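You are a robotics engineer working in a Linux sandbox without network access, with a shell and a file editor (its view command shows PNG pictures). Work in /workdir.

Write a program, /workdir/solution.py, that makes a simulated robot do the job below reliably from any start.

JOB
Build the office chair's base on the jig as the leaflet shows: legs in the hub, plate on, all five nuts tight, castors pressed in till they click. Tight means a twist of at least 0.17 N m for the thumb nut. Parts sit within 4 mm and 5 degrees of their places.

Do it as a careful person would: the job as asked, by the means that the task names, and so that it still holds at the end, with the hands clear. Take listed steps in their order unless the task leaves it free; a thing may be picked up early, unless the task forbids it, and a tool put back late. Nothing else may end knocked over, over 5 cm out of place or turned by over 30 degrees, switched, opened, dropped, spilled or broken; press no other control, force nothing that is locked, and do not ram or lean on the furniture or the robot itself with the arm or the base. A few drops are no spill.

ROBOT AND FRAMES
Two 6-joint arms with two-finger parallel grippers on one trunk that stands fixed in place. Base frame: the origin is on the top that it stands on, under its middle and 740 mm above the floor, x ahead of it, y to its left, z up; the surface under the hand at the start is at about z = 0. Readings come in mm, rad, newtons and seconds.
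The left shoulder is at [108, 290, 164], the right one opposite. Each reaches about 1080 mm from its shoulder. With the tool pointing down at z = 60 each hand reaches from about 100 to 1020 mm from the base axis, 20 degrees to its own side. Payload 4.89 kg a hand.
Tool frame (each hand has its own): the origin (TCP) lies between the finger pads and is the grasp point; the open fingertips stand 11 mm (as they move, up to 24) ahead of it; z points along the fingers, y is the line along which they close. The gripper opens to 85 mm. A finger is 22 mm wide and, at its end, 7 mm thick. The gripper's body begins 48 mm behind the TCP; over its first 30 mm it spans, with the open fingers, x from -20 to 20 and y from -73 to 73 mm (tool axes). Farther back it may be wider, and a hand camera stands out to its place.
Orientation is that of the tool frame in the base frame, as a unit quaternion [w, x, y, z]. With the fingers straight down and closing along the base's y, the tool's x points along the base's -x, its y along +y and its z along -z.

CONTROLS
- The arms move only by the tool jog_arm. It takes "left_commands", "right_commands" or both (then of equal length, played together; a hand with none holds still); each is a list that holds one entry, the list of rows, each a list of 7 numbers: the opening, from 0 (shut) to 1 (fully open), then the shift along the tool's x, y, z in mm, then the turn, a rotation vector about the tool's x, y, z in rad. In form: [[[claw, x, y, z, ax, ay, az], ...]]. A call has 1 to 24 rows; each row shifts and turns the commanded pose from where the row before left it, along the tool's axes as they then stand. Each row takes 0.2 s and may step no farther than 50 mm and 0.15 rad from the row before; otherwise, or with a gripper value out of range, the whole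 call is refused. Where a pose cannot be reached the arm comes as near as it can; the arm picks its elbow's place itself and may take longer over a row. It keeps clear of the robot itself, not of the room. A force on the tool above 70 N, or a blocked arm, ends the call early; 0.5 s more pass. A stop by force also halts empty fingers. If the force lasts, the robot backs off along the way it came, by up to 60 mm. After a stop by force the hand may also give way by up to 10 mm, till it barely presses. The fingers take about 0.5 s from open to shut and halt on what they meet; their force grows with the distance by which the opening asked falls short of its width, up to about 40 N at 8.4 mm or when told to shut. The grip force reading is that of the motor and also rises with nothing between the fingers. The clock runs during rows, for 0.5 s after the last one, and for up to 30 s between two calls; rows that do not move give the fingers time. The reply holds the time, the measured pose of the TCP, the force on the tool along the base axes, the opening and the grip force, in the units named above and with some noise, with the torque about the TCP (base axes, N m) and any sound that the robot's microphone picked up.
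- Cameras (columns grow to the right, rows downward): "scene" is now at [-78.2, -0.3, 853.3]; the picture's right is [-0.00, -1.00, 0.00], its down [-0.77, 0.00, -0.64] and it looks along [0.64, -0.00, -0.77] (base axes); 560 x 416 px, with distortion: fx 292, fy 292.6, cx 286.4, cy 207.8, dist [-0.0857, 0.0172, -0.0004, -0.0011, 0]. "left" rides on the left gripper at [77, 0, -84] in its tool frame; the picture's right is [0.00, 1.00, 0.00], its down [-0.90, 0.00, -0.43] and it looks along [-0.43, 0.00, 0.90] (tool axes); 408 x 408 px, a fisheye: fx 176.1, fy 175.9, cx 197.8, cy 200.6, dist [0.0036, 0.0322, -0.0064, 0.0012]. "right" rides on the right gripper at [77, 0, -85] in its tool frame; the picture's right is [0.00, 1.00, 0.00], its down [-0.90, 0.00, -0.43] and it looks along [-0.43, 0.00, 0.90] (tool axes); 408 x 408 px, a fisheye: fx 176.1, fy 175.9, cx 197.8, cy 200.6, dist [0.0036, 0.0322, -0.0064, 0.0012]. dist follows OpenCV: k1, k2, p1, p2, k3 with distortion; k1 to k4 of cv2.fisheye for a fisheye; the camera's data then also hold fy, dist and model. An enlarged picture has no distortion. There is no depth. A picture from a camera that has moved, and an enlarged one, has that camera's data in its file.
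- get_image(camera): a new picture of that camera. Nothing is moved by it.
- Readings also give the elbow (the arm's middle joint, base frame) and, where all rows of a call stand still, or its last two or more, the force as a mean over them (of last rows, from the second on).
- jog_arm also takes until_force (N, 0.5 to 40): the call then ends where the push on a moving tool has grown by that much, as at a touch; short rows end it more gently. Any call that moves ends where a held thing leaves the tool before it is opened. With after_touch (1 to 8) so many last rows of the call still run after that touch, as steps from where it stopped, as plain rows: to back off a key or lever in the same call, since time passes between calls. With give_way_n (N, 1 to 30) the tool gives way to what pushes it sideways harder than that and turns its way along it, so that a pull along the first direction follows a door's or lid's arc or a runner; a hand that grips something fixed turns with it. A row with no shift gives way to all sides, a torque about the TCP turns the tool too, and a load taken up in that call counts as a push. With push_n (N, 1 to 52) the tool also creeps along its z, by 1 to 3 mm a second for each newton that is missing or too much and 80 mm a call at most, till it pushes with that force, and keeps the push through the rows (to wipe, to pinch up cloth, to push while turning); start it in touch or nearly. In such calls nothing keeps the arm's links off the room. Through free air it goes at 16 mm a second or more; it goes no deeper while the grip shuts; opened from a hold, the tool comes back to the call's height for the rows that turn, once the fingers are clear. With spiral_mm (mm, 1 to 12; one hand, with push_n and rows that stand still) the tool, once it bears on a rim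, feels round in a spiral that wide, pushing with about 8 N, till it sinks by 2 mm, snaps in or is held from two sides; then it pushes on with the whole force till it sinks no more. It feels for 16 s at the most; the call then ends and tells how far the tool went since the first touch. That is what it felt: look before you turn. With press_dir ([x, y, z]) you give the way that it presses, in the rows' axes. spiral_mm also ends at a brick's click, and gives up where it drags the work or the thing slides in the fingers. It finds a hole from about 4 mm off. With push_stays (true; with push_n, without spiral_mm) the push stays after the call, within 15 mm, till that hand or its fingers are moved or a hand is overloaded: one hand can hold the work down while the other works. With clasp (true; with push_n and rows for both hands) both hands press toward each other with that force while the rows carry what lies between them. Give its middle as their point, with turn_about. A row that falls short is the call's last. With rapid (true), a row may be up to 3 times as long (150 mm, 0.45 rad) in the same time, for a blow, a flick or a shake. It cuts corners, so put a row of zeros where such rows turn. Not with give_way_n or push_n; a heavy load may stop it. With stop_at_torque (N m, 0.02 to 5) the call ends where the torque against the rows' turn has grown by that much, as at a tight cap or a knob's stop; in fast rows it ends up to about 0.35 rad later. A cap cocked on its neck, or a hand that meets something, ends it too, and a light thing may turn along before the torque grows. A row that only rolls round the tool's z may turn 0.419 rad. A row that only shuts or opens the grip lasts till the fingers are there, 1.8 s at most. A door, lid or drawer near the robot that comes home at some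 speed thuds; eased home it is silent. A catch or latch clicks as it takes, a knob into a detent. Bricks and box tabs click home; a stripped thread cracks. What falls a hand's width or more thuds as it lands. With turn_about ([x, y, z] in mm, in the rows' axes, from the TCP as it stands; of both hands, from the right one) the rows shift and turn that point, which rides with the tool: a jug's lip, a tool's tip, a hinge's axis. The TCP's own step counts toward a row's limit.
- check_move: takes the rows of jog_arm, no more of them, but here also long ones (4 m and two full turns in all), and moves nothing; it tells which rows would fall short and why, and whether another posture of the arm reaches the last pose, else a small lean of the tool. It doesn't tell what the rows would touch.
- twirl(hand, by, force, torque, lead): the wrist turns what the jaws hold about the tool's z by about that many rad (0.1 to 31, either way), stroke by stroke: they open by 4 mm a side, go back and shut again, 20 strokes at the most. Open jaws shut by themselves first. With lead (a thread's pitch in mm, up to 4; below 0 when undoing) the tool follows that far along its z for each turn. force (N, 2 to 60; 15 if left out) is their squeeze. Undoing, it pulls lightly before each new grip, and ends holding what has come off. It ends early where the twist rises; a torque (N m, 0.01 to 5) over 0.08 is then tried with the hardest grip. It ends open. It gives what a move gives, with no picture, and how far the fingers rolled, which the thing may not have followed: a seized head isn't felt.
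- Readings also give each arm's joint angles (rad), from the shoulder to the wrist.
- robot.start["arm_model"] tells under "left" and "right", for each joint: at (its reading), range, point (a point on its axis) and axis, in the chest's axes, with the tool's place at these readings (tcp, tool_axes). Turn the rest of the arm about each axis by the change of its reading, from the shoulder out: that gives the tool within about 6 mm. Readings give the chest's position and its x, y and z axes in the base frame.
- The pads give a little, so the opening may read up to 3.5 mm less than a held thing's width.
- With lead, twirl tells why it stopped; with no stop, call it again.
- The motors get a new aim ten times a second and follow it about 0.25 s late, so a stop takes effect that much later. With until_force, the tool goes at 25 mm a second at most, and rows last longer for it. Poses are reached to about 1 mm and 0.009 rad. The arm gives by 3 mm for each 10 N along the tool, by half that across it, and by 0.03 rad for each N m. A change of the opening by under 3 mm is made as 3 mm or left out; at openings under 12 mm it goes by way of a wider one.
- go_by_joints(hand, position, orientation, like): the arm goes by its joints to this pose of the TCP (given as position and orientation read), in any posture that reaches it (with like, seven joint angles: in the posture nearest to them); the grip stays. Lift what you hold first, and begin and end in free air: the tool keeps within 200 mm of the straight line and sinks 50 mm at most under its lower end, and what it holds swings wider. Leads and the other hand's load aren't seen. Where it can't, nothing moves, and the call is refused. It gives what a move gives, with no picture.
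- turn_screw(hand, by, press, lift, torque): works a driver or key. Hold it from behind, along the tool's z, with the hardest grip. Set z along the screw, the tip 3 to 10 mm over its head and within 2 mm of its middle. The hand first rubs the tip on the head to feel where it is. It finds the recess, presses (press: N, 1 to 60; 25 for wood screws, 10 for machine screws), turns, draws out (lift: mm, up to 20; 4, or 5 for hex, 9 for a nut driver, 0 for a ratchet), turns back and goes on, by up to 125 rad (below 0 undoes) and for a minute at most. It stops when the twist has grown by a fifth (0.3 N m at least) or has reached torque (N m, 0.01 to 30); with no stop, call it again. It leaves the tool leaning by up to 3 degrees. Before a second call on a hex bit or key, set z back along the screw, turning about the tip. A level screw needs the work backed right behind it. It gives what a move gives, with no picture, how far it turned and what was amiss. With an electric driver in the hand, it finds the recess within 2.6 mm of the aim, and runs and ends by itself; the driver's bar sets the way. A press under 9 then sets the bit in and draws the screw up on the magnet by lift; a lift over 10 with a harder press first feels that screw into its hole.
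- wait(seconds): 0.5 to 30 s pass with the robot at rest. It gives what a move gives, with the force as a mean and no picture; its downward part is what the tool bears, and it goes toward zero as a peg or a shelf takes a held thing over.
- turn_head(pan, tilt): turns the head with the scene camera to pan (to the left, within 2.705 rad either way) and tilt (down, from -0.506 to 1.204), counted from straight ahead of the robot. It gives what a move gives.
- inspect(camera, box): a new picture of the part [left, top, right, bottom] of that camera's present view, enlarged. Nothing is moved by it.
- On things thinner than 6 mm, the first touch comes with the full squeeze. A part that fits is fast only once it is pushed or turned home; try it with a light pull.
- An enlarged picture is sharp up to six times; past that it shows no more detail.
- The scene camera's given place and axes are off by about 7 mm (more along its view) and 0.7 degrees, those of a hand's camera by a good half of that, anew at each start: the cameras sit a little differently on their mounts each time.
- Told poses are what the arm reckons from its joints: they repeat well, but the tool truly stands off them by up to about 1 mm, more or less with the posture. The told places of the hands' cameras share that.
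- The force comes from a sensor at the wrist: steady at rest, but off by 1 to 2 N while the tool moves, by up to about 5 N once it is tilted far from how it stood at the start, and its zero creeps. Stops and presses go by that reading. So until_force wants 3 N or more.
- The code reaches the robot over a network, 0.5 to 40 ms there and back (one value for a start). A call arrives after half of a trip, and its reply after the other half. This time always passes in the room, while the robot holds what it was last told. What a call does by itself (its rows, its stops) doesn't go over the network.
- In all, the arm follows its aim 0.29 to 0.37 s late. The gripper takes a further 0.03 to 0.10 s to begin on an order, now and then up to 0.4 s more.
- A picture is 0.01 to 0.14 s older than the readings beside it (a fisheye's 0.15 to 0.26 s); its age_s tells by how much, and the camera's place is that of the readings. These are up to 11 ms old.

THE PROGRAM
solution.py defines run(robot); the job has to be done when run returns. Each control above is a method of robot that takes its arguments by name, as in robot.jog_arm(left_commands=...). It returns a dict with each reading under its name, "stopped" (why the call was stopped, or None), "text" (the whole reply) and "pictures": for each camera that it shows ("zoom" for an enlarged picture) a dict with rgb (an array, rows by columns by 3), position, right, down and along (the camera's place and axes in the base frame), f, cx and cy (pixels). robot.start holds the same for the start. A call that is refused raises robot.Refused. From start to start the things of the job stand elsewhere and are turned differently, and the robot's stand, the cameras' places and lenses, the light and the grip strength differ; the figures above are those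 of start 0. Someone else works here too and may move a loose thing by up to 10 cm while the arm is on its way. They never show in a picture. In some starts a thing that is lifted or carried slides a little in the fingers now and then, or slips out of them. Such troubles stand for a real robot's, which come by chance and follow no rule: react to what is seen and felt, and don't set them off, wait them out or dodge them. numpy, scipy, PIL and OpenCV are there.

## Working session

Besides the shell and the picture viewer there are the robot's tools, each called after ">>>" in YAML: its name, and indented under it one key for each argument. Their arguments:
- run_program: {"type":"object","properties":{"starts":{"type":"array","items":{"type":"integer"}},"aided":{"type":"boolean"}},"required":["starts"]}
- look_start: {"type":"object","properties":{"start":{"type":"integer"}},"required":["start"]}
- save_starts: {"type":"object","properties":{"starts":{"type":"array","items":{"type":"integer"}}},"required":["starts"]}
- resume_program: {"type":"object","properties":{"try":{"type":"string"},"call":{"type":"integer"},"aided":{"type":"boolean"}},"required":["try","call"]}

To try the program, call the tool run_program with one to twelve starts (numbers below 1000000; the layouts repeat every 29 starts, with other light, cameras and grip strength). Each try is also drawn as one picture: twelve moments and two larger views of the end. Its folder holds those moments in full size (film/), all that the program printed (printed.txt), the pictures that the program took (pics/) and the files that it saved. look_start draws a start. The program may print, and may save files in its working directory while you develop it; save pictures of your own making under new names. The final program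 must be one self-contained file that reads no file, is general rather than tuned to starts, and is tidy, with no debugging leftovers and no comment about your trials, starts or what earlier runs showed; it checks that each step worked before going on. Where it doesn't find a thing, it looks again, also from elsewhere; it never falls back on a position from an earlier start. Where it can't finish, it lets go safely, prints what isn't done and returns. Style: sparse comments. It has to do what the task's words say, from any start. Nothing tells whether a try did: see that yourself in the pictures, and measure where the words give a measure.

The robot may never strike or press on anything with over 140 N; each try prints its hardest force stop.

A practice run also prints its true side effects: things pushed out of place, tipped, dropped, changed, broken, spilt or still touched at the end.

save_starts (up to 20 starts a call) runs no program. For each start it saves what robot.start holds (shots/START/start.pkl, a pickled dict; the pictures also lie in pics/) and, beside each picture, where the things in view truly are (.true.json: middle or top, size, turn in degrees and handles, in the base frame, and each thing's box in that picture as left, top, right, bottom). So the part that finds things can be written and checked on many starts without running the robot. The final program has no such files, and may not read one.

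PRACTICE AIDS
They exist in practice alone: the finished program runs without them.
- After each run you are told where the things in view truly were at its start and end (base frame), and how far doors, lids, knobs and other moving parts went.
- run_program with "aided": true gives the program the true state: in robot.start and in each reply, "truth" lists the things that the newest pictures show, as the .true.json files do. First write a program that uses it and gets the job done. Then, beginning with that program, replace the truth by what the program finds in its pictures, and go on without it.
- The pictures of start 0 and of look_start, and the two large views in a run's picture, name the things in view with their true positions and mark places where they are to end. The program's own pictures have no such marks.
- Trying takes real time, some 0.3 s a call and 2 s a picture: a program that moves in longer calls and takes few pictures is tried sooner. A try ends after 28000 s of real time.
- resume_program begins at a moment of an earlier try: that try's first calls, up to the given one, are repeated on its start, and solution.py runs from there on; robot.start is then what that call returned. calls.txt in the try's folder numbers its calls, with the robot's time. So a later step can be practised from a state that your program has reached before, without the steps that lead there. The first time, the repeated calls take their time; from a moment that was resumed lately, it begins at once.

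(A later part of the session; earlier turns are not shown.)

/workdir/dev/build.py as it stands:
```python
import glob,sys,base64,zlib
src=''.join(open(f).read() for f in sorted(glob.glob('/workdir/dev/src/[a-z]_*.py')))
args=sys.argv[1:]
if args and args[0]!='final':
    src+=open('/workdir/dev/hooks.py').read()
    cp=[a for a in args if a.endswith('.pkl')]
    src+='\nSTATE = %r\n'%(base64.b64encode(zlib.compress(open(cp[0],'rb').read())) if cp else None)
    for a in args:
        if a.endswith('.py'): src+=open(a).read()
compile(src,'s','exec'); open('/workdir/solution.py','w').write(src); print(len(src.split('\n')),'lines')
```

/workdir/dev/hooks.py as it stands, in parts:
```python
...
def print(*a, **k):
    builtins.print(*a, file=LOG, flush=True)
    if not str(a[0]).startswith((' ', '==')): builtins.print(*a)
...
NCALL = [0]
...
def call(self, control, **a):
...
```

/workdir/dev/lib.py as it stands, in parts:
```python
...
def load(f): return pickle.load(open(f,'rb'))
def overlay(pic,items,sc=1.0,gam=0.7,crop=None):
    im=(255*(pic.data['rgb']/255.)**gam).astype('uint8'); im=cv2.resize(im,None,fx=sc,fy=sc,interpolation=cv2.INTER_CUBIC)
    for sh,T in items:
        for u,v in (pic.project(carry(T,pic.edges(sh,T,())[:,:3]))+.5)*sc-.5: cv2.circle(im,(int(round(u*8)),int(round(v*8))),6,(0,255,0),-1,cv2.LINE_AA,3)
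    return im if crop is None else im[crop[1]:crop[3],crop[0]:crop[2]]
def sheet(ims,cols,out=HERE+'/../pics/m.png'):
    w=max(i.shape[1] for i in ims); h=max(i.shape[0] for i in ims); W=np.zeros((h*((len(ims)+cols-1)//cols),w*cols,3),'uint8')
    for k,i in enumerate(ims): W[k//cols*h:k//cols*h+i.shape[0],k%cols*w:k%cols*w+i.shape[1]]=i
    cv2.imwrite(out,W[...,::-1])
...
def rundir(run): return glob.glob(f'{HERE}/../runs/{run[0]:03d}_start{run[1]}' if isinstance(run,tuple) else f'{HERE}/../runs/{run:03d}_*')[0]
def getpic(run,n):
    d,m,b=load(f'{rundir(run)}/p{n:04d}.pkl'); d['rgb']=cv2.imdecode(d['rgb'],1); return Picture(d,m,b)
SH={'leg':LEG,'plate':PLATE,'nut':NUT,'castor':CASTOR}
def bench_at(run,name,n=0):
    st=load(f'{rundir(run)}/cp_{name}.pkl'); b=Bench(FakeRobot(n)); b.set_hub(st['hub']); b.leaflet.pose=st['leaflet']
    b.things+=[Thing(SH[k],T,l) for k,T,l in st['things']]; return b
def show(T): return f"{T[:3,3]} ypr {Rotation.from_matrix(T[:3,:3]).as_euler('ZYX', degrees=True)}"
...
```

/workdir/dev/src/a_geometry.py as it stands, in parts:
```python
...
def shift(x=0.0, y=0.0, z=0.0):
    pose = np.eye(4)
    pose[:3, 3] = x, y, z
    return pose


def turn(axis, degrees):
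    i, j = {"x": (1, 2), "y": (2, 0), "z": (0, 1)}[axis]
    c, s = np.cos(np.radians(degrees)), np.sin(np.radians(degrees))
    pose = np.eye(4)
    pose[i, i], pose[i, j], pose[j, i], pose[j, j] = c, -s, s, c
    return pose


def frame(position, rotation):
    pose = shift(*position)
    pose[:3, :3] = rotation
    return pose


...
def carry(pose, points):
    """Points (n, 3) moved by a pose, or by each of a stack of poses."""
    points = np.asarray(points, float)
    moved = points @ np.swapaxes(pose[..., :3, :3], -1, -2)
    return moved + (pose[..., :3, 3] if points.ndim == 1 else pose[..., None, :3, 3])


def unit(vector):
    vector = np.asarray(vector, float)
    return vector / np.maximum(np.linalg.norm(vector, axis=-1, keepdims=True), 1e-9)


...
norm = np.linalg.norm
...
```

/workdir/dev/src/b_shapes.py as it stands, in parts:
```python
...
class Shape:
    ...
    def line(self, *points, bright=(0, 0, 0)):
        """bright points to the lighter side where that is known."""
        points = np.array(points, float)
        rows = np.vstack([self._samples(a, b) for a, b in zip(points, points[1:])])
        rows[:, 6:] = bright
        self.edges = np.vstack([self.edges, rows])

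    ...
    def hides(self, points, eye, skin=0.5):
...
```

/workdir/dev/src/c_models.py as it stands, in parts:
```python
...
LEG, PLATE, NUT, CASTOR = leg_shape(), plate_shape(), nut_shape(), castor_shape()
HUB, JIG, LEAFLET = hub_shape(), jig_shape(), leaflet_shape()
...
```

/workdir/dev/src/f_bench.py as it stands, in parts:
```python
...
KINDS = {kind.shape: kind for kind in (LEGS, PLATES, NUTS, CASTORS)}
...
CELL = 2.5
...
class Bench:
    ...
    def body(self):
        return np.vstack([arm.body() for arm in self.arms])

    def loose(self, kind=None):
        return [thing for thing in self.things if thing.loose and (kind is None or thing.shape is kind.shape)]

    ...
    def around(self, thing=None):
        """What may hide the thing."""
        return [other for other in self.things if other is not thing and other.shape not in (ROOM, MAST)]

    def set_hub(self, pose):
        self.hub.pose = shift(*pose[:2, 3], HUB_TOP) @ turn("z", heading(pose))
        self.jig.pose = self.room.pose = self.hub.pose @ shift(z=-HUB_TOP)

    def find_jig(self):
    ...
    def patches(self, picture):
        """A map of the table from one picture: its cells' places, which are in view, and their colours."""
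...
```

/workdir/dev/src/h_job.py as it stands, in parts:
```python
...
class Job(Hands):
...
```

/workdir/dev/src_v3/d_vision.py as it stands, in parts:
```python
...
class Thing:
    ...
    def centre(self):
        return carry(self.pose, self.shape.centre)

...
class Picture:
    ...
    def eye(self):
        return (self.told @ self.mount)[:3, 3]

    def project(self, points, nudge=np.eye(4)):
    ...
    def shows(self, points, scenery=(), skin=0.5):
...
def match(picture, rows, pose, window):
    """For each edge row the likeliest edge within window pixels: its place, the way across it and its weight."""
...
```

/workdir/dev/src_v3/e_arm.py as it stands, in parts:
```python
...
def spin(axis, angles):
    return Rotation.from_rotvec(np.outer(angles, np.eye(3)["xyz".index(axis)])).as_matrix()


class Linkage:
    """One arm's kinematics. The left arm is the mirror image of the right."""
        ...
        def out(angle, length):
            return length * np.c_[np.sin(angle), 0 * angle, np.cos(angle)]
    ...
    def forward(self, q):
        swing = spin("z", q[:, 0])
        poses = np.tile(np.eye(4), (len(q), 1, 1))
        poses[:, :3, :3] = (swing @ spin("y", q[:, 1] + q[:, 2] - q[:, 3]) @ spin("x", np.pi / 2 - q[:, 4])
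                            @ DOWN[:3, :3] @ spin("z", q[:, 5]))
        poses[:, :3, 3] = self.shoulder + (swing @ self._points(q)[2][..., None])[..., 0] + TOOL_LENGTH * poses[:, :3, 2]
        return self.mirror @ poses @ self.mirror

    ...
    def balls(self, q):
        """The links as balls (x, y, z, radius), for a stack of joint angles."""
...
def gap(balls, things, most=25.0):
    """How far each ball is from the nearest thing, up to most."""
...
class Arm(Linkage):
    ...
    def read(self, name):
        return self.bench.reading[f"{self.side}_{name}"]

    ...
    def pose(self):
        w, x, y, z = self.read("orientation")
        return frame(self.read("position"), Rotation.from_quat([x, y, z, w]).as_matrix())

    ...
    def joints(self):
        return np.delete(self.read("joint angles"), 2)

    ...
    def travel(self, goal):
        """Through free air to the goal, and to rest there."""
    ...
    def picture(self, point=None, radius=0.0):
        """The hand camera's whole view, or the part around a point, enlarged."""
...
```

View /workdir/pics/m.png

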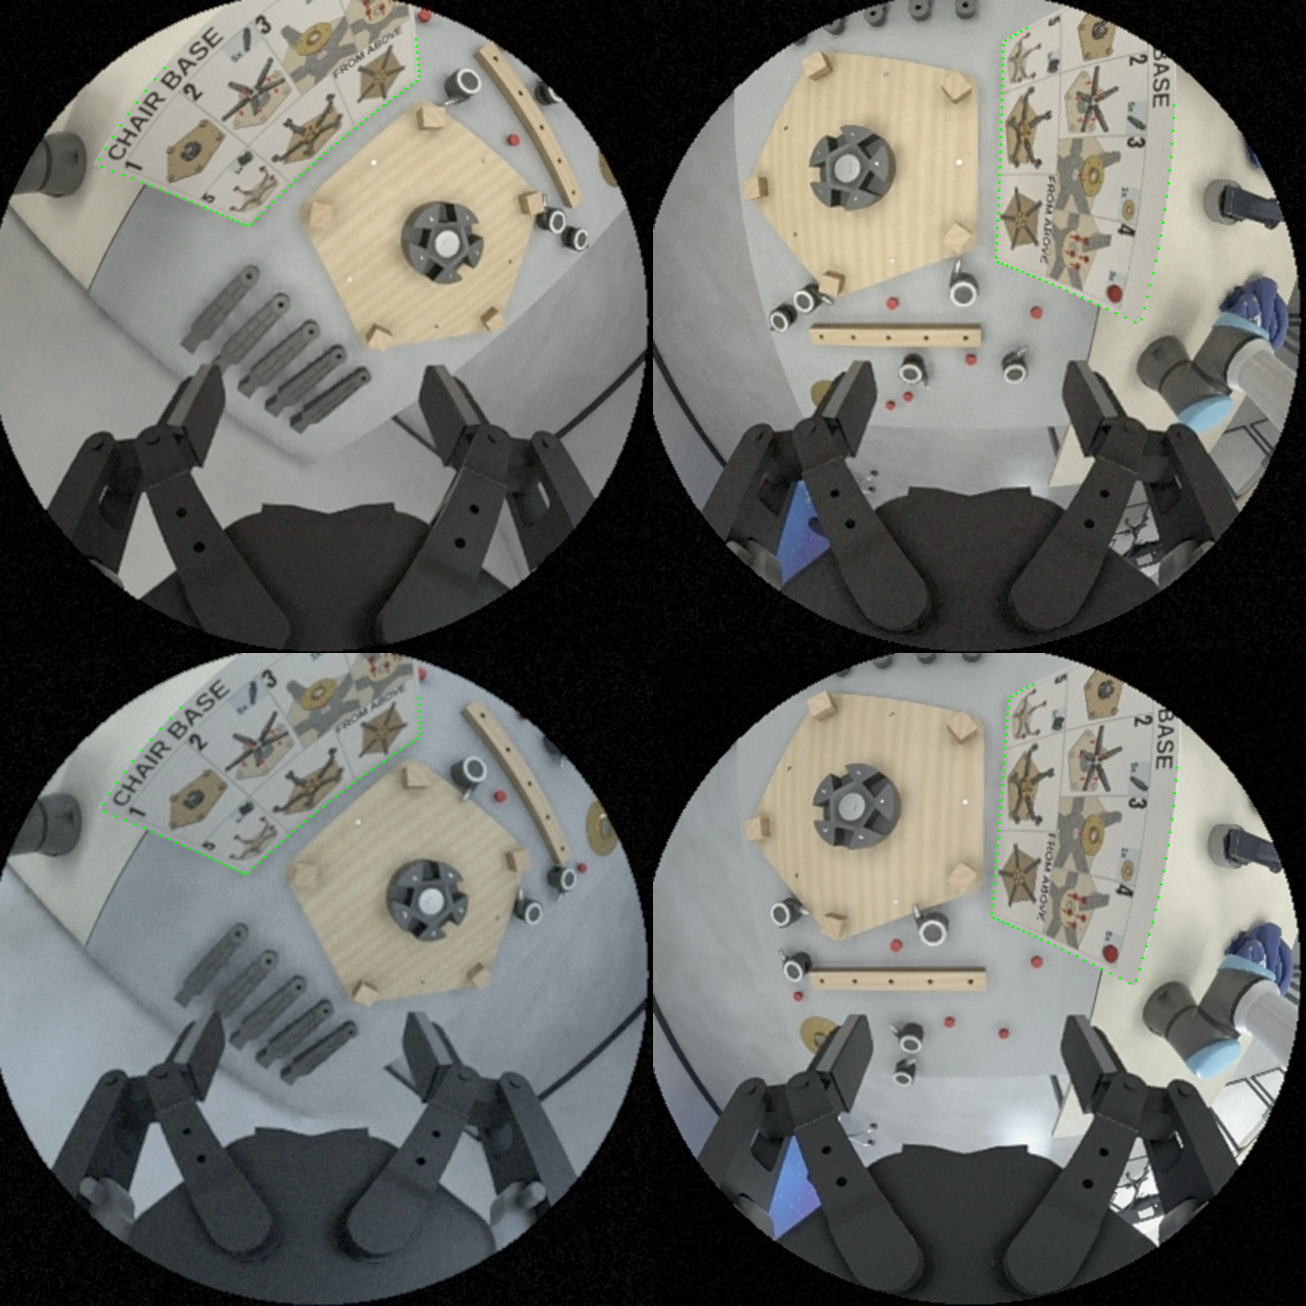

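```bash
cd /workdir/dev; cat > e13.py <<'E'
def run(robot):
    j = Job(robot); b = j.bench; b.find_jig(); a = b.right
    R = Rotation.from_euler('ZYX', [179.68, 10.03, -179.86], degrees=True).as_matrix()
    a.claw = 0.5; a.travel(frame((876.3, -5.2, 190), R))
    for z in range(180, 60, -10):
        a.line(frame((876.3, -5.2, z), R), stride=3, rest=2)
        t = b.reading['text']; print('z', z, a.pose[:3, 3], a.joints * 100, b.reading['right_elbow'], [l[:90] for l in t.split('\n') if 'lean' in l or 'press' in l], b.reading['right_ft_force'])
        if 'leant' in t: break
    pickle.dump((a.joints, b.leaflet.pose), open('q.pkl', 'wb'))
    Picture(b.call('inspect', camera='scene', box=[260, 180, 520, 410])['pictures']['zoom'], np.eye(4), b.body())
    for P in (shift(330, 180, 420) @ turn('z', -90) @ turn('y', 125), shift(480, 130, 400) @ turn('z', -120) @ turn('y', 125)):
        b.call('go_by_joints', hand='left', position=[float(v) for v in P[:3,3]], orientation=[float(v) for v in np.roll(Rotation.from_matrix((P @ turn('z', 180))[:3,:3]).as_quat(), 1)])
        b.left.picture(np.array([360, -200, 290.]), 170); print('n', NCALL[0])
E
python3 build.py dev e13.py
```

```text
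1749 lines
```

>>> run_program:
  starts: [6]
  aided: true

```text
start 6: the program ran to its end; ended at 15 s after 9 calls; force stops 0; side effects: chair base leaflet is still touched; picture: runs/025_start6/film.png
truly, at the start (base frame, mm): base leg middle [890.0, -406.0, 17.0], turned 90.0 degrees; base leg middle [810.0, -406.0, 17.0], turned 90.0 degrees; base leg middle [730.0, -406.0, 17.0], turned 90.0 degrees; base leg middle [650.0, -406.0, 17.0], turned 90.0 degrees; base leg middle [570.0, -406.0, 17.0], turned 90.0 degrees; clamp plate middle [929.0, 548.0, 9.0], turned 165.0 degrees; twin-wheel castor middle [999.0, 286.0, 24.0], turned -80.0 degrees; thumb nut middle [762.0, 535.0, 11.0], turned -161.0 degrees; twin-wheel castor middle [888.0, 247.0, 24.0], turned 56.0 degrees; thumb nut middle [711.0, 502.0, 11.0], turned 157.0 degrees; twin-wheel castor middle [570.0, 213.0, 24.0], turned 167.0 degrees; thumb nut middle [428.0, 279.0, 11.0], turned 47.0 degrees; twin-wheel castor middle [685.0, 423.0, 24.0], turned 11.0 degrees; thumb nut middle [559.0, 391.0, 11.0], turned 119.0 degrees; twin-wheel castor middle [456.0, 396.0, 24.0], turned 136.0 degrees; thumb nut middle [716.0, 259.0, 11.0], turned 147.0 degrees
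truly, at the end (base frame, mm): base leg middle [890.0, -406.0, 17.0], turned 90.0 degrees; base leg middle [810.0, -406.0, 17.0], turned 90.0 degrees; base leg middle [730.0, -406.0, 17.0], turned 90.0 degrees; base leg middle [650.0, -406.0, 17.0], turned 90.0 degrees; base leg middle [570.0, -406.0, 17.0], turned 90.0 degrees; clamp plate middle [929.0, 548.0, 9.0], turned 165.0 degrees; twin-wheel castor middle [999.0, 286.0, 24.0], turned -80.0 degrees; thumb nut middle [762.0, 535.0, 11.0], turned -161.0 degrees; twin-wheel castor middle [888.0, 247.0, 24.0], turned 56.0 degrees; thumb nut middle [711.0, 502.0, 11.0], turned 157.0 degrees; twin-wheel castor middle [570.0, 213.0, 24.0], turned 167.0 degrees; thumb nut middle [428.0, 279.0, 11.0], turned 47.0 degrees; twin-wheel castor middle [685.0, 423.0, 24.0], turned 11.0 degrees; thumb nut middle [559.0, 391.0, 11.0], turned 119.0 degrees; twin-wheel castor middle [456.0, 396.0, 24.0], turned 136.0 degrees; thumb nut middle [716.0, 259.0, 11.0], turned 147.0 degrees
z 180 [876.2  -4.7 178.1] [ 34.  110.8  34.4 161.8 163.2  33.9] [416.0, -285.9, 354.1] ['the right upper arm leant on something, up to 43 N', 'hardest press of base, trunk or arm so far: 48 N'] [-0.1, -0.8, -1.0]
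n 7
n 9
```

```bash
cd /workdir/dev; cat > t23.py <<'E'
from lib import *
ims=[]; q,leaf=load(rundir(25)+'/q.pkl'); a=Linkage('right'); print(q,show(leaf))
for n in (5,7,9):
    p=getpic(25,n); im=overlay(p,[(LEAFLET,leaf)],1.3,0.7)
    for x,y,z,r in a.balls(q[None])[0]:
        c=np.array([x,y,z]); n_=unit(c-p.eye); u=unit(np.cross(n_,(0,0,1))); v=np.cross(n_,u); t=np.linspace(0,6.283,40)[:,None]
        cv2.polylines(im,[(p.project(c+r*(np.cos(t)*u+np.sin(t)*v))*1.3).astype(np.int32)],True,(255,0,0),1)
    ims.append(im)
sheet(ims,3)
E
python3 t23.py
```

```text
[0.34 1.11 0.34 1.62 1.63 0.34] [506.36 -31.99  -0.67] ypr [-2.21  0.51  0.22]
```

View /workdir/pics/m.png

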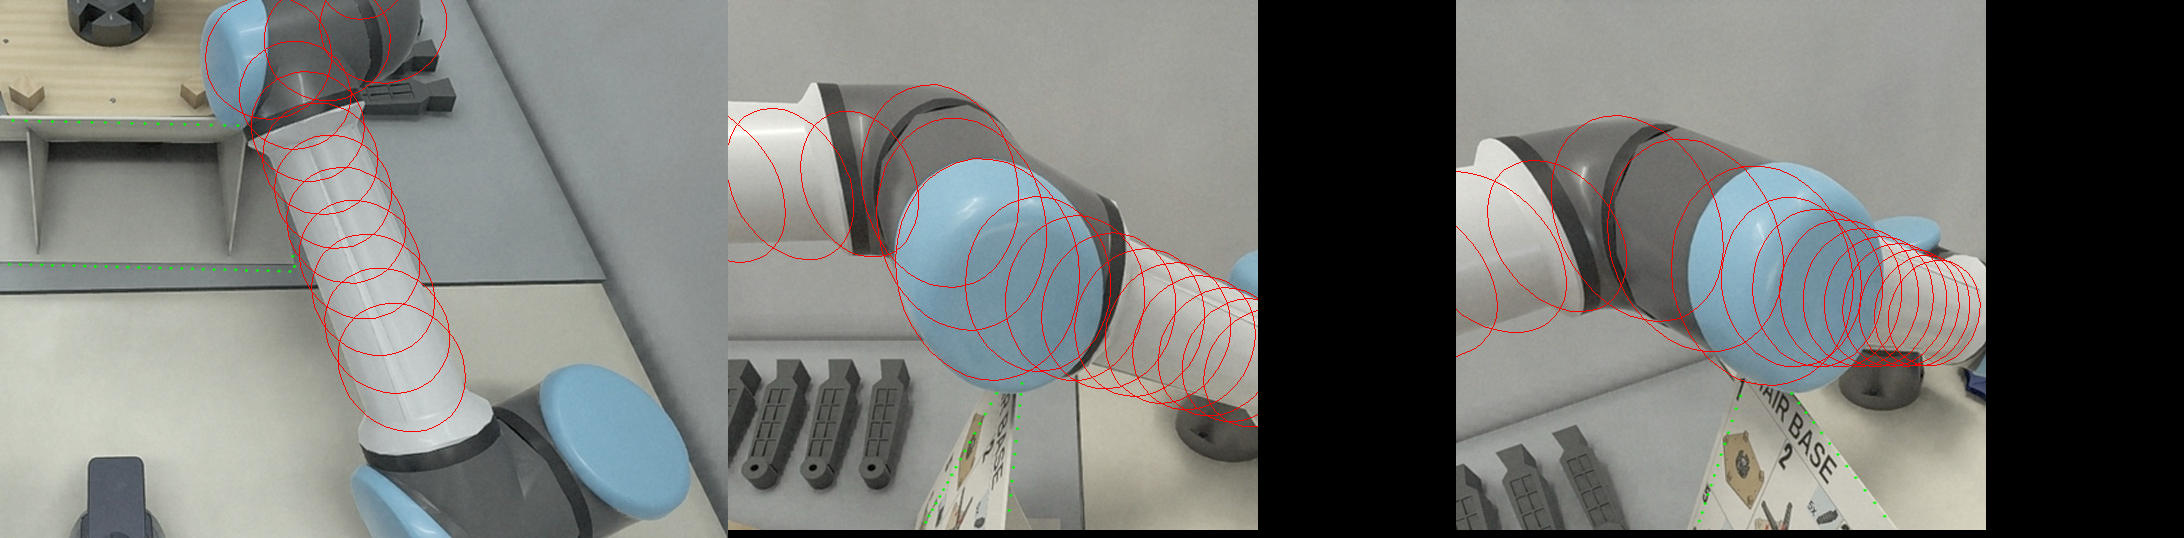

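```bash
cd /workdir/dev; cat > e13.py <<'E'
def run(robot):
    j = Job(robot); b = j.bench; b.set_hub(shift(765.5, -4.6)); b.leaflet.pose = shift(511.07, -33) @ turn('z', -1.52)
    def rel(a, q):
        pts = carry(b.leaflet.pose, np.c_[np.full(421, -152.5), np.arange(-210, 211), np.full(421, 263)])
        return (carry(a.mirror, pts) - a.shoulder) @ spin('z', q[:1])[0] @ spin('y', q[1:2])[0]
    for a, q1s in ((b.right, (0.1, 0.2, 0.34, 0.5, 0.7)), (b.left, (0.3, 0.4, 0.5))):
        for q1 in q1s:
            def P(q2): return a.forward(np.array([[q1, q2, 1.55 - q2, 1.55, 1.57, 0]]))[0]
            a.travel(P(0.9))
            for q2 in np.arange(0.9, 1.28, 0.006):
                g = gap(a.balls(np.array([[q1, q2, 1.55 - q2, 1.55, 1.57, 0]]))[0], [b.leaflet], 60.).min()
                if g > 48: continue
                a.line(P(q2), stride=3, rest=1)
                t = b.reading['text']
                if 'leant' in t: break
            L = rel(a, a.joints)
            print(a.side, q1, a.joints[:3] * 100, round(g), [l[:60] for l in t.split('\n') if 'lean' in l], [tuple(int(v) for v in L[np.argmin(abs(L[:, 1] - y))]) for y in (20, 80, 140, 200)])
            a.line(P(0.9), stride=8)
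E
python3 build.py dev e13.py
```

```text
1754 lines
```

>>> run_program:
  starts: [6]
  aided: true

```text
start 6: the program ran to its end; ended at 220 s after 149 calls; force stops 0; side effects: none; picture: runs/026_start6/film.png
truly, at the start (base frame, mm): base leg middle [890.0, -406.0, 17.0], turned 90.0 degrees; base leg middle [810.0, -406.0, 17.0], turned 90.0 degrees; base leg middle [730.0, -406.0, 17.0], turned 90.0 degrees; base leg middle [650.0, -406.0, 17.0], turned 90.0 degrees; base leg middle [570.0, -406.0, 17.0], turned 90.0 degrees; clamp plate middle [929.0, 548.0, 9.0], turned 165.0 degrees; twin-wheel castor middle [999.0, 286.0, 24.0], turned -80.0 degrees; thumb nut middle [762.0, 535.0, 11.0], turned -161.0 degrees; twin-wheel castor middle [888.0, 247.0, 24.0], turned 56.0 degrees; thumb nut middle [711.0, 502.0, 11.0], turned 157.0 degrees; twin-wheel castor middle [570.0, 213.0, 24.0], turned 167.0 degrees; thumb nut middle [428.0, 279.0, 11.0], turned 47.0 degrees; twin-wheel castor middle [685.0, 423.0, 24.0], turned 11.0 degrees; thumb nut middle [559.0, 391.0, 11.0], turned 119.0 degrees; twin-wheel castor middle [456.0, 396.0, 24.0], turned 136.0 degrees; thumb nut middle [716.0, 259.0, 11.0], turned 147.0 degrees
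truly, at the end (base frame, mm): base leg middle [890.0, -406.0, 17.0], turned 90.0 degrees; base leg middle [810.0, -406.0, 17.0], turned 90.0 degrees; base leg middle [730.0, -406.0, 17.0], turned 90.0 degrees; base leg middle [650.0, -406.0, 17.0], turned 90.0 degrees; base leg middle [570.0, -406.0, 17.0], turned 90.0 degrees; clamp plate middle [929.0, 548.0, 9.0], turned 165.0 degrees; twin-wheel castor middle [999.0, 286.0, 24.0], turned -80.0 degrees; thumb nut middle [762.0, 535.0, 11.0], turned -161.0 degrees; twin-wheel castor middle [888.0, 247.0, 24.0], turned 56.0 degrees; thumb nut middle [711.0, 502.0, 11.0], turned 157.0 degrees; twin-wheel castor middle [570.0, 213.0, 24.0], turned 167.0 degrees; thumb nut middle [428.0, 279.0, 11.0], turned 47.0 degrees; twin-wheel castor middle [685.0, 423.0, 24.0], turned 11.0 degrees; thumb nut middle [559.0, 391.0, 11.0], turned 119.0 degrees; twin-wheel castor middle [456.0, 396.0, 24.0], turned 136.0 degrees; thumb nut middle [716.0, 259.0, 11.0], turned 147.0 degrees
right 0.1 [  9.8 111.9  43.3] -6 ['the right upper arm leant on something, up to 5 N'] [(45, 151, 321), (45, 151, 321), (45, 151, 321), (48, 200, 327)]
right 0.2 [ 19.9 109.6  45.2] 10 ['the right upper arm leant on something, up to 10 N'] [(59, 119, 332), (59, 119, 332), (61, 140, 336), (68, 199, 348)]
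right 0.34 [ 33.9 109.8  45.2] 23 ['the right upper arm leant on something, up to 9 N'] [(65, 73, 344), (66, 79, 346), (76, 139, 367), (87, 200, 388)]
right 0.5 [ 49.9 112.7  42.4] 23 ['the right upper arm leant on something, up to 9 N'] [(58, 19, 353), (73, 80, 385), (88, 139, 416), (103, 199, 447)]
right 0.7 [ 70.  119.   34.9] 2 ['the right forearm leant on something, up to 12 N'] [(57, 20, 411), (77, 79, 460), (97, 140, 510), (117, 200, 559)]
left 0.3 [ 30.2 109.8  44.5] 27 ['the left upper arm leant on something, up to 9 N'] [(76, 137, 366), (76, 137, 366), (76, 139, 367), (84, 200, 382)]
left 0.4 [ 40.1 111.4  44. ] 27 ['the left upper arm leant on something, up to 6 N'] [(75, 101, 378), (75, 101, 378), (82, 140, 392), (92, 199, 413)]
left 0.5 [ 49.9 113.6  41.5] 19 ['the left upper arm leant on something, up to 7 N'] [(70, 64, 387), (74, 80, 395), (87, 139, 422), (100, 199, 450)]
```

```bash
cd /workdir/dev; cat > s3.py <<'E'
import re,glob,sys,numpy as np
A=lambda x:np.array(x.replace(',',' ').split(),float)
for d in sorted(glob.glob(f'../runs/{sys.argv[1]}_*'),key=lambda s:int(s.split('start')[1])):
    L=open(d+'/log.txt').read().split('\n'); out={}
    for i,l in enumerate(L):
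        m=re.match(r'\s+(glance|hover) leg \[\d+\] \[(.*?)\] (\S+) (\S+) \| est-true \[(.*?)\] yaw (\S+) tilt (\S+)',l)
        if m and float(m[7])<5:
            k=round(float(m[6])/72); a=np.radians(72*k); e=A(m[2])[:2]-A(m[5])[:2]
            out.setdefault(k%5,[]).append(f"{m[1][0]}{e@[-np.sin(a),np.cos(a)]:.1f}/{float(m[6])-72*k:.0f}")
    print(d[12:],'  |  '.join(' '.join(v) for k,v in sorted(out.items())))
E
python3 s3.py 023
```

```text
start2 g-1.0/0 h-1.0/0  |  g-0.2/0 h-0.3/0 h-0.3/0  |  g0.1/0 h0.2/0  |  g0.8/0 h0.8/0 h0.3/0 h0.8/0  |  g1.5/0 h1.5/0
start3 
start4 g0.0/0 h0.0/0  |  g-0.2/0 h-0.1/0 h-0.5/0  |  g0.6/0 h0.5/0  |  g0.2/0 h0.2/0  |  g-0.0/0 h-0.0/0
start5 g-0.5/0 h-0.5/0  |  g0.5/0 h0.5/0 h0.8/0 h0.5/0  |  g-0.8/0 h-0.9/0 h-0.9/0 h-0.9/0  |  g0.3/0 h0.4/0  |  g1.8/0 h1.8/0
start6 g-1.1/-1 h-1.1/-1  |  g1.3/0 h2.3/1  |  g0.2/0 h0.2/0 h0.3/0 h0.2/-1 h-0.7/-1 h-0.6/-1  |  g-0.2/0 h-0.3/0  |  g-0.0/0 h-0.0/0
start7 g-1.4/-1  |  g1.4/0  |  g1.5/0  |  g-0.2/0
start8 g0.1/0 h0.1/0  |  g0.0/0 h0.1/0 h0.3/0  |  g0.7/0 h0.1/0 h0.2/0 h0.3/0  |  g-0.2/0 h-0.3/0  |  g0.6/0 h0.6/0
start9 g-0.1/0 h-0.2/0  |  g0.6/0 h0.6/0 h-1.0/-1  |  g0.2/0 h0.2/0  |  g-1.0/0  |  g-0.2/0 h-0.2/0
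start10 g0.4/0  |  g0.8/0  |  g0.4/1
start11 g-2.0/0  |  g-1.3/0  |  g0.5/0
start12 g-0.3/0  |  g0.5/0  |  g0.7/0  |  g-2.1/-1
start13 g0.8/0  |  g0.4/0
```

```bash
cd /workdir/dev; cat > s4.py <<'E'
import re,glob,sys,numpy as np,collections
A=lambda x:np.array(x.replace(',',' ').split(),float)
D=collections.defaultdict(list)
for d in sorted(glob.glob(f'../runs/{sys.argv[1]}_*'),key=lambda s:int(s.split('start')[1])):
    for l in open(d+'/log.txt'):
        m=re.match(r'\s+recognise ([a-z ]+) \[(.*?)\] -> \[(.*?)\] ypr \[(.*?)\] (\S+) (\S+) (?:\| est-true \[(.*?)\])?',l)
        if m:
            e=np.linalg.norm(A(m[7])) if m[7] else 999
            D[m[1],len(m[2].split(',')),'ok' if e<6 else 'near' if e<15 else 'far'].append((float(m[5]),d[12:],m[2],round(e)))
for k in sorted(D):
    v=sorted(D[k]); s=[x[0] for x in v]
    print(k,len(v),np.percentile(s,[0,5,25,50,100]).round(2), v[:4] if k[2]=='ok' else v[-6:])
E
python3 s4.py 023 | cut -c1-330
```

```text
('castor', 1, 'far') 3 [0.22 0.22 0.23 0.24 0.27] [(0.22, 'start7', '55', 110), (0.24, 'start2', '64', 113), (0.27, 'start2', '65', 100)]
('castor', 1, 'near') 2 [0.76 0.76 0.77 0.78 0.79] [(0.76, 'start4', '54', 10), (0.79, 'start11', '59', 9)]
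('castor', 1, 'ok') 56 [0.72 0.75 0.8  0.83 0.93] [(0.72, 'start7', '52', 2), (0.74, 'start13', '61', 1), (0.74, 'start5', '59', 3), (0.75, 'start13', '60', 3)]
('castor', 2, 'far') 5 [0.3  0.31 0.33 0.4  0.43] [(0.3, 'start2', '572, 574', 56), (0.33, 'start2', '560, 562', 44), (0.4, 'start2', '596, 598', 91), (0.41, 'start2', '547, 549', 79), (0.43, 'start2', '583, 585', 92)]
('castor', 2, 'ok') 72 [0.53 0.73 0.81 0.83 0.89] [(0.53, 'start6', '475, 477', 2), (0.71, 'start8', '428, 430', 3), (0.72, 'start9', '530, 532', 1), (0.73, 'start2', '393, 395', 2)]
('clamp plate', 1, 'ok') 11 [0.83 0.86 0.9  0.93 0.97] [(0.83, 'start4', '48', 4), (0.88, 'start6', '44', 3), (0.9, 'start10', '55', 2), (0.91, 'start9', '46', 2)]
('clamp plate', 2, 'ok') 6 [0.94 0.94 0.94 0.96 0.98] [(0.94, 'start2', '180, 182', 1), (0.94, 'start4', '173, 175', 1), (0.96, 'start9', '172, 174', 1), (0.97, 'start6', '173, 175', 1)]
('leg', 1, 'far') 24 [0.28 0.28 0.34 0.52 0.75] [(0.61, 'start11', '47', 731), (0.63, 'start11', '46', 735), (0.64, 'start2', '53', 613), (0.65, 'start10', '96', 32), (0.68, 'start12', '48', 740), (0.75, 'start12', '47', 743)]
('leg', 1, 'ok') 48 [0.77 0.79 0.85 0.88 0.99] [(0.77, 'start4', '68', 1), (0.79, 'start4', '67', 1), (0.79, 'start4', '69', 2), (0.8, 'start6', '67', 2)]
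('leg', 2, 'far') 44 [0.45 0.51 0.59 0.63 0.81] [(0.68, 'start11', '173, 175', 192), (0.68, 'start11', '188, 190', 191), (0.7, 'start11', '193, 195', 193), (0.75, 'start7', '156, 158', 240), (0.8, 'start10', '138, 140', 215), (0.81, 'start11', '132, 134', 205)]
('leg', 2, 'ok') 47 [0.72 0.8  0.86 0.89 0.96] [(0.72, 'start11', '74, 76', 1), (0.78, 'start4', '112, 114', 1), (0.79, 'start4', '73, 76', 1), (0.81, 'start10', '149, 151', 1)]
('thumb nut', 1, 'near') 1 [0.84 0.84 0.84 0.84 0.84] [(0.84, 'start8', '55', 11)]
('thumb nut', 1, 'ok') 56 [0.6  0.81 0.9  0.93 1.  ] [(0.6, 'start5', '349', 2), (0.74, 'start11', '56', 3), (0.81, 'start11', '54', 1), (0.81, 'start4', '49', 2)]
('thumb nut', 2, 'far') 1 [0.24 0.24 0.24 0.24 0.24] [(0.24, 'start5', '330, 332', 71)]
('thumb nut', 2, 'ok') 34 [0.54 0.7  0.77 0.78 0.88] [(0.54, 'start5', '369, 371', 1), (0.63, 'start5', '353, 355', 2), (0.73, 'start4', '306, 308', 2), (0.73, 'start6', '221, 223', 1)]
```

```bash
cd /workdir/dev; cat > t24.py <<'E'
from lib import *
import collections
D=collections.defaultdict(list)
for s in (2,4,5,6,7,8,9,10,11,12,13):
    run=(23,s); st=load(f'{rundir(run)}/cp_leg1.pkl'); b=bench_at(run,'leg1')
    for n in range(41,st['n']+1):
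        if not os.path.exists(f'{rundir(run)}/p{n:04d}.pkl'): continue
        p=getpic(run,n)
        if p.data.get('model')!='fisheye': continue
        cells,seen,col=b.patches(p)
        for t in b.loose():
            near=seen&(norm(cells-t.centre,axis=2)<2*t.shape.radius); near[near]=t.hides(cells[near],p.eye,1.5); full=near.sum(); near[near]=p.shows(cells[near],b.around(t)); k=KINDS[t.shape]
            ph=t.shape is LEG and t.centre[1]>b.hub.pose[1,3]
            if full*CELL**2>k.area: D[k.name,ph].append((round(float(col[k][near].mean()),2) if near.any() else -1,s,n,int(near.sum()*CELL**2),int(full*CELL**2)))
for k,v in D.items():
    v.sort(); print(k,len(v),np.percentile([x[0] for x in v],[0,5,25,50,100]),v[-6:] if k[1] else v[:6])
E
python3 t24.py; sed -n '/== leg 3/,/== tidy/p' ../runs/023_start10/log.txt | grep -v '^    #' | cut -c1-200 | head -24
```

```text
('castor', False) 215 [0.24 0.51 0.73 0.8  1.  ] [(0.24, 10, 45, 3093, 3093), (0.29, 8, 43, 2931, 2931), (0.29, 8, 43, 3818, 3818), (0.31, 8, 43, 3662, 3662), (0.35, 4, 42, 2793, 3493), (0.37, 4, 42, 3806, 3806)]
('leg', np.False_) 86 [0.3  0.78 0.94 0.97 1.  ] [(0.3, 6, 61, 8668, 8668), (0.4, 10, 45, 5475, 5506), (0.45, 6, 61, 9250, 9250), (0.51, 10, 72, 9175, 9275), (0.77, 6, 66, 9600, 9600), (0.82, 9, 64, 9087, 9087)]
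('thumb nut', False) 203 [0.46 0.77 0.91 0.98 1.  ] [(0.46, 8, 43, 425, 425), (0.49, 4, 42, 331, 331), (0.63, 13, 50, 325, 325), (0.66, 8, 66, 481, 481), (0.69, 10, 45, 337, 337), (0.71, 13, 46, 343, 343)]
('leg', np.True_) 21 [-1.    0.    0.    0.21  1.  ] [(0.54, 11, 43, 925, 10306), (0.6, 10, 48, 1181, 10256), (0.62, 11, 45, 950, 10700), (0.64, 11, 65, 175, 9350), (0.73, 10, 50, 1525, 11350), (1.0, 7, 42, 931, 7181)]
== leg 3 call 134 t=285.4 real 532 missing [0, 0, 0, 0]
  make_room #134 cost inf
    study leg [138, 140] [ 0.6 -1.  -3.   2.5  0.4  1.6] 0.40 -7 | est-true [-147.4  190.4  -39.9] yaw 72.0 tilt 0
    recognise leg [138, 140] -> [763.5 374.3 -17.2] ypr [178.1  -9.4 176.7] 0.80 48 | est-true [-99.7 186.9 -33.9] yaw 72.0 tilt 0 9.9s
    study leg [143, 145] [ 0.2  1.7  1.2 -0.2  2.1 -2.7] 0.24 -44 | est-true [-151.5  180.8  -14.4] yaw 72.0 tilt 0
    recognise leg [143, 145] -> [433.1 377.3 -18.9] ypr [   1.3   -9.8 -174. ] 0.63 37 | est-true [-127.9  187.7  -34.7] yaw 72.0 tilt 0 14.7s
    study leg [149, 151] [ 1.3  2.4 -1.3 -1.1 -8.3  0.4] 0.27 -50 | est-true [-7.1 30.4 11.7] yaw 90.0 tilt 10
    recognise leg [149, 151] -> [ 710.6 -507.4   53. ] ypr [90.2  9.6  1.4] 0.81 182 | est-true [-0.2 -0.3  1.1] yaw 90.0 tilt 10 7.1s
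leg 3: there is no way to take a leg to its seat
    study leg [154, 156] [ 0.1  0.3 -0.4 -1.4 -0.1 -0.2] 0.90 228 | est-true [-0.1 -0.   0.7] yaw 90.0 tilt 10
    recognise leg [154, 156] -> [ 709.7 -507.2   52.2] ypr [90.   9.5 -0. ] 0.90 228 | est-true [-0.1 -0.   0.7] yaw 90.0 tilt 10 7.8s
  take #156 right leg at [ 709.9 -356.    17.7] cost 0.1 w 47.3 g [112.   0.   1.] ypr [180.   0. 180.] to seat [664.9  44.7  62. ] ypr [-0.  0.  0.]
    glance leg [158] [-0.1  0.3  0.2 -0.  -0.   0. ] 0.76 74 | est-true [-0.3  0.3  0.9] yaw 90.0 tilt 10
   -> width 47.2
  insert #161 
    fitted leg [164] [0.2 0.1 1.  0.2 0.5 0.3] 0.83 45 | est-true [-0.1 -0.5  1.7] yaw 0.0 tilt 0
    hover hub [164] [-0.1  0.1  0.   0.   0.  -0.1] 0.82 65 
   -> depth [ 0.4 -0.1 -0.   0.1  0.  -0. ]
    glance leg [169] [ 0.  -0.2 -0.6 -0.4 -0.  -0.1] 0.78 77 | est-true [-0.3 -0.6  1.3] yaw 0.0 tilt 0
== leg 4 call 169 t=377.5 real 673 missing [0, 0, 0, 0]
  make_room #169 cost inf
    study leg [173, 175] [ 4.5  0.5  0.3 -0.5  0.7 -0.2] 0.55 16 | est-true [-95.1 187.5 -33.6] yaw 72.0 tilt 0
    recognise leg [173, 175] -> [764.4 376.6 -18.7] ypr [178.5  -9.8 174.6] 0.62 36 | est-true [-98.6 187.8 -34.3] yaw 72.0 tilt 0 17.8s
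    study leg [178, 180] [-0.6 -0.2  0.4 -1.  -0.1 -0.1] 0.62 33 | est-true [-128.5  187.4  -34.3] yaw 72.0 tilt 0
```

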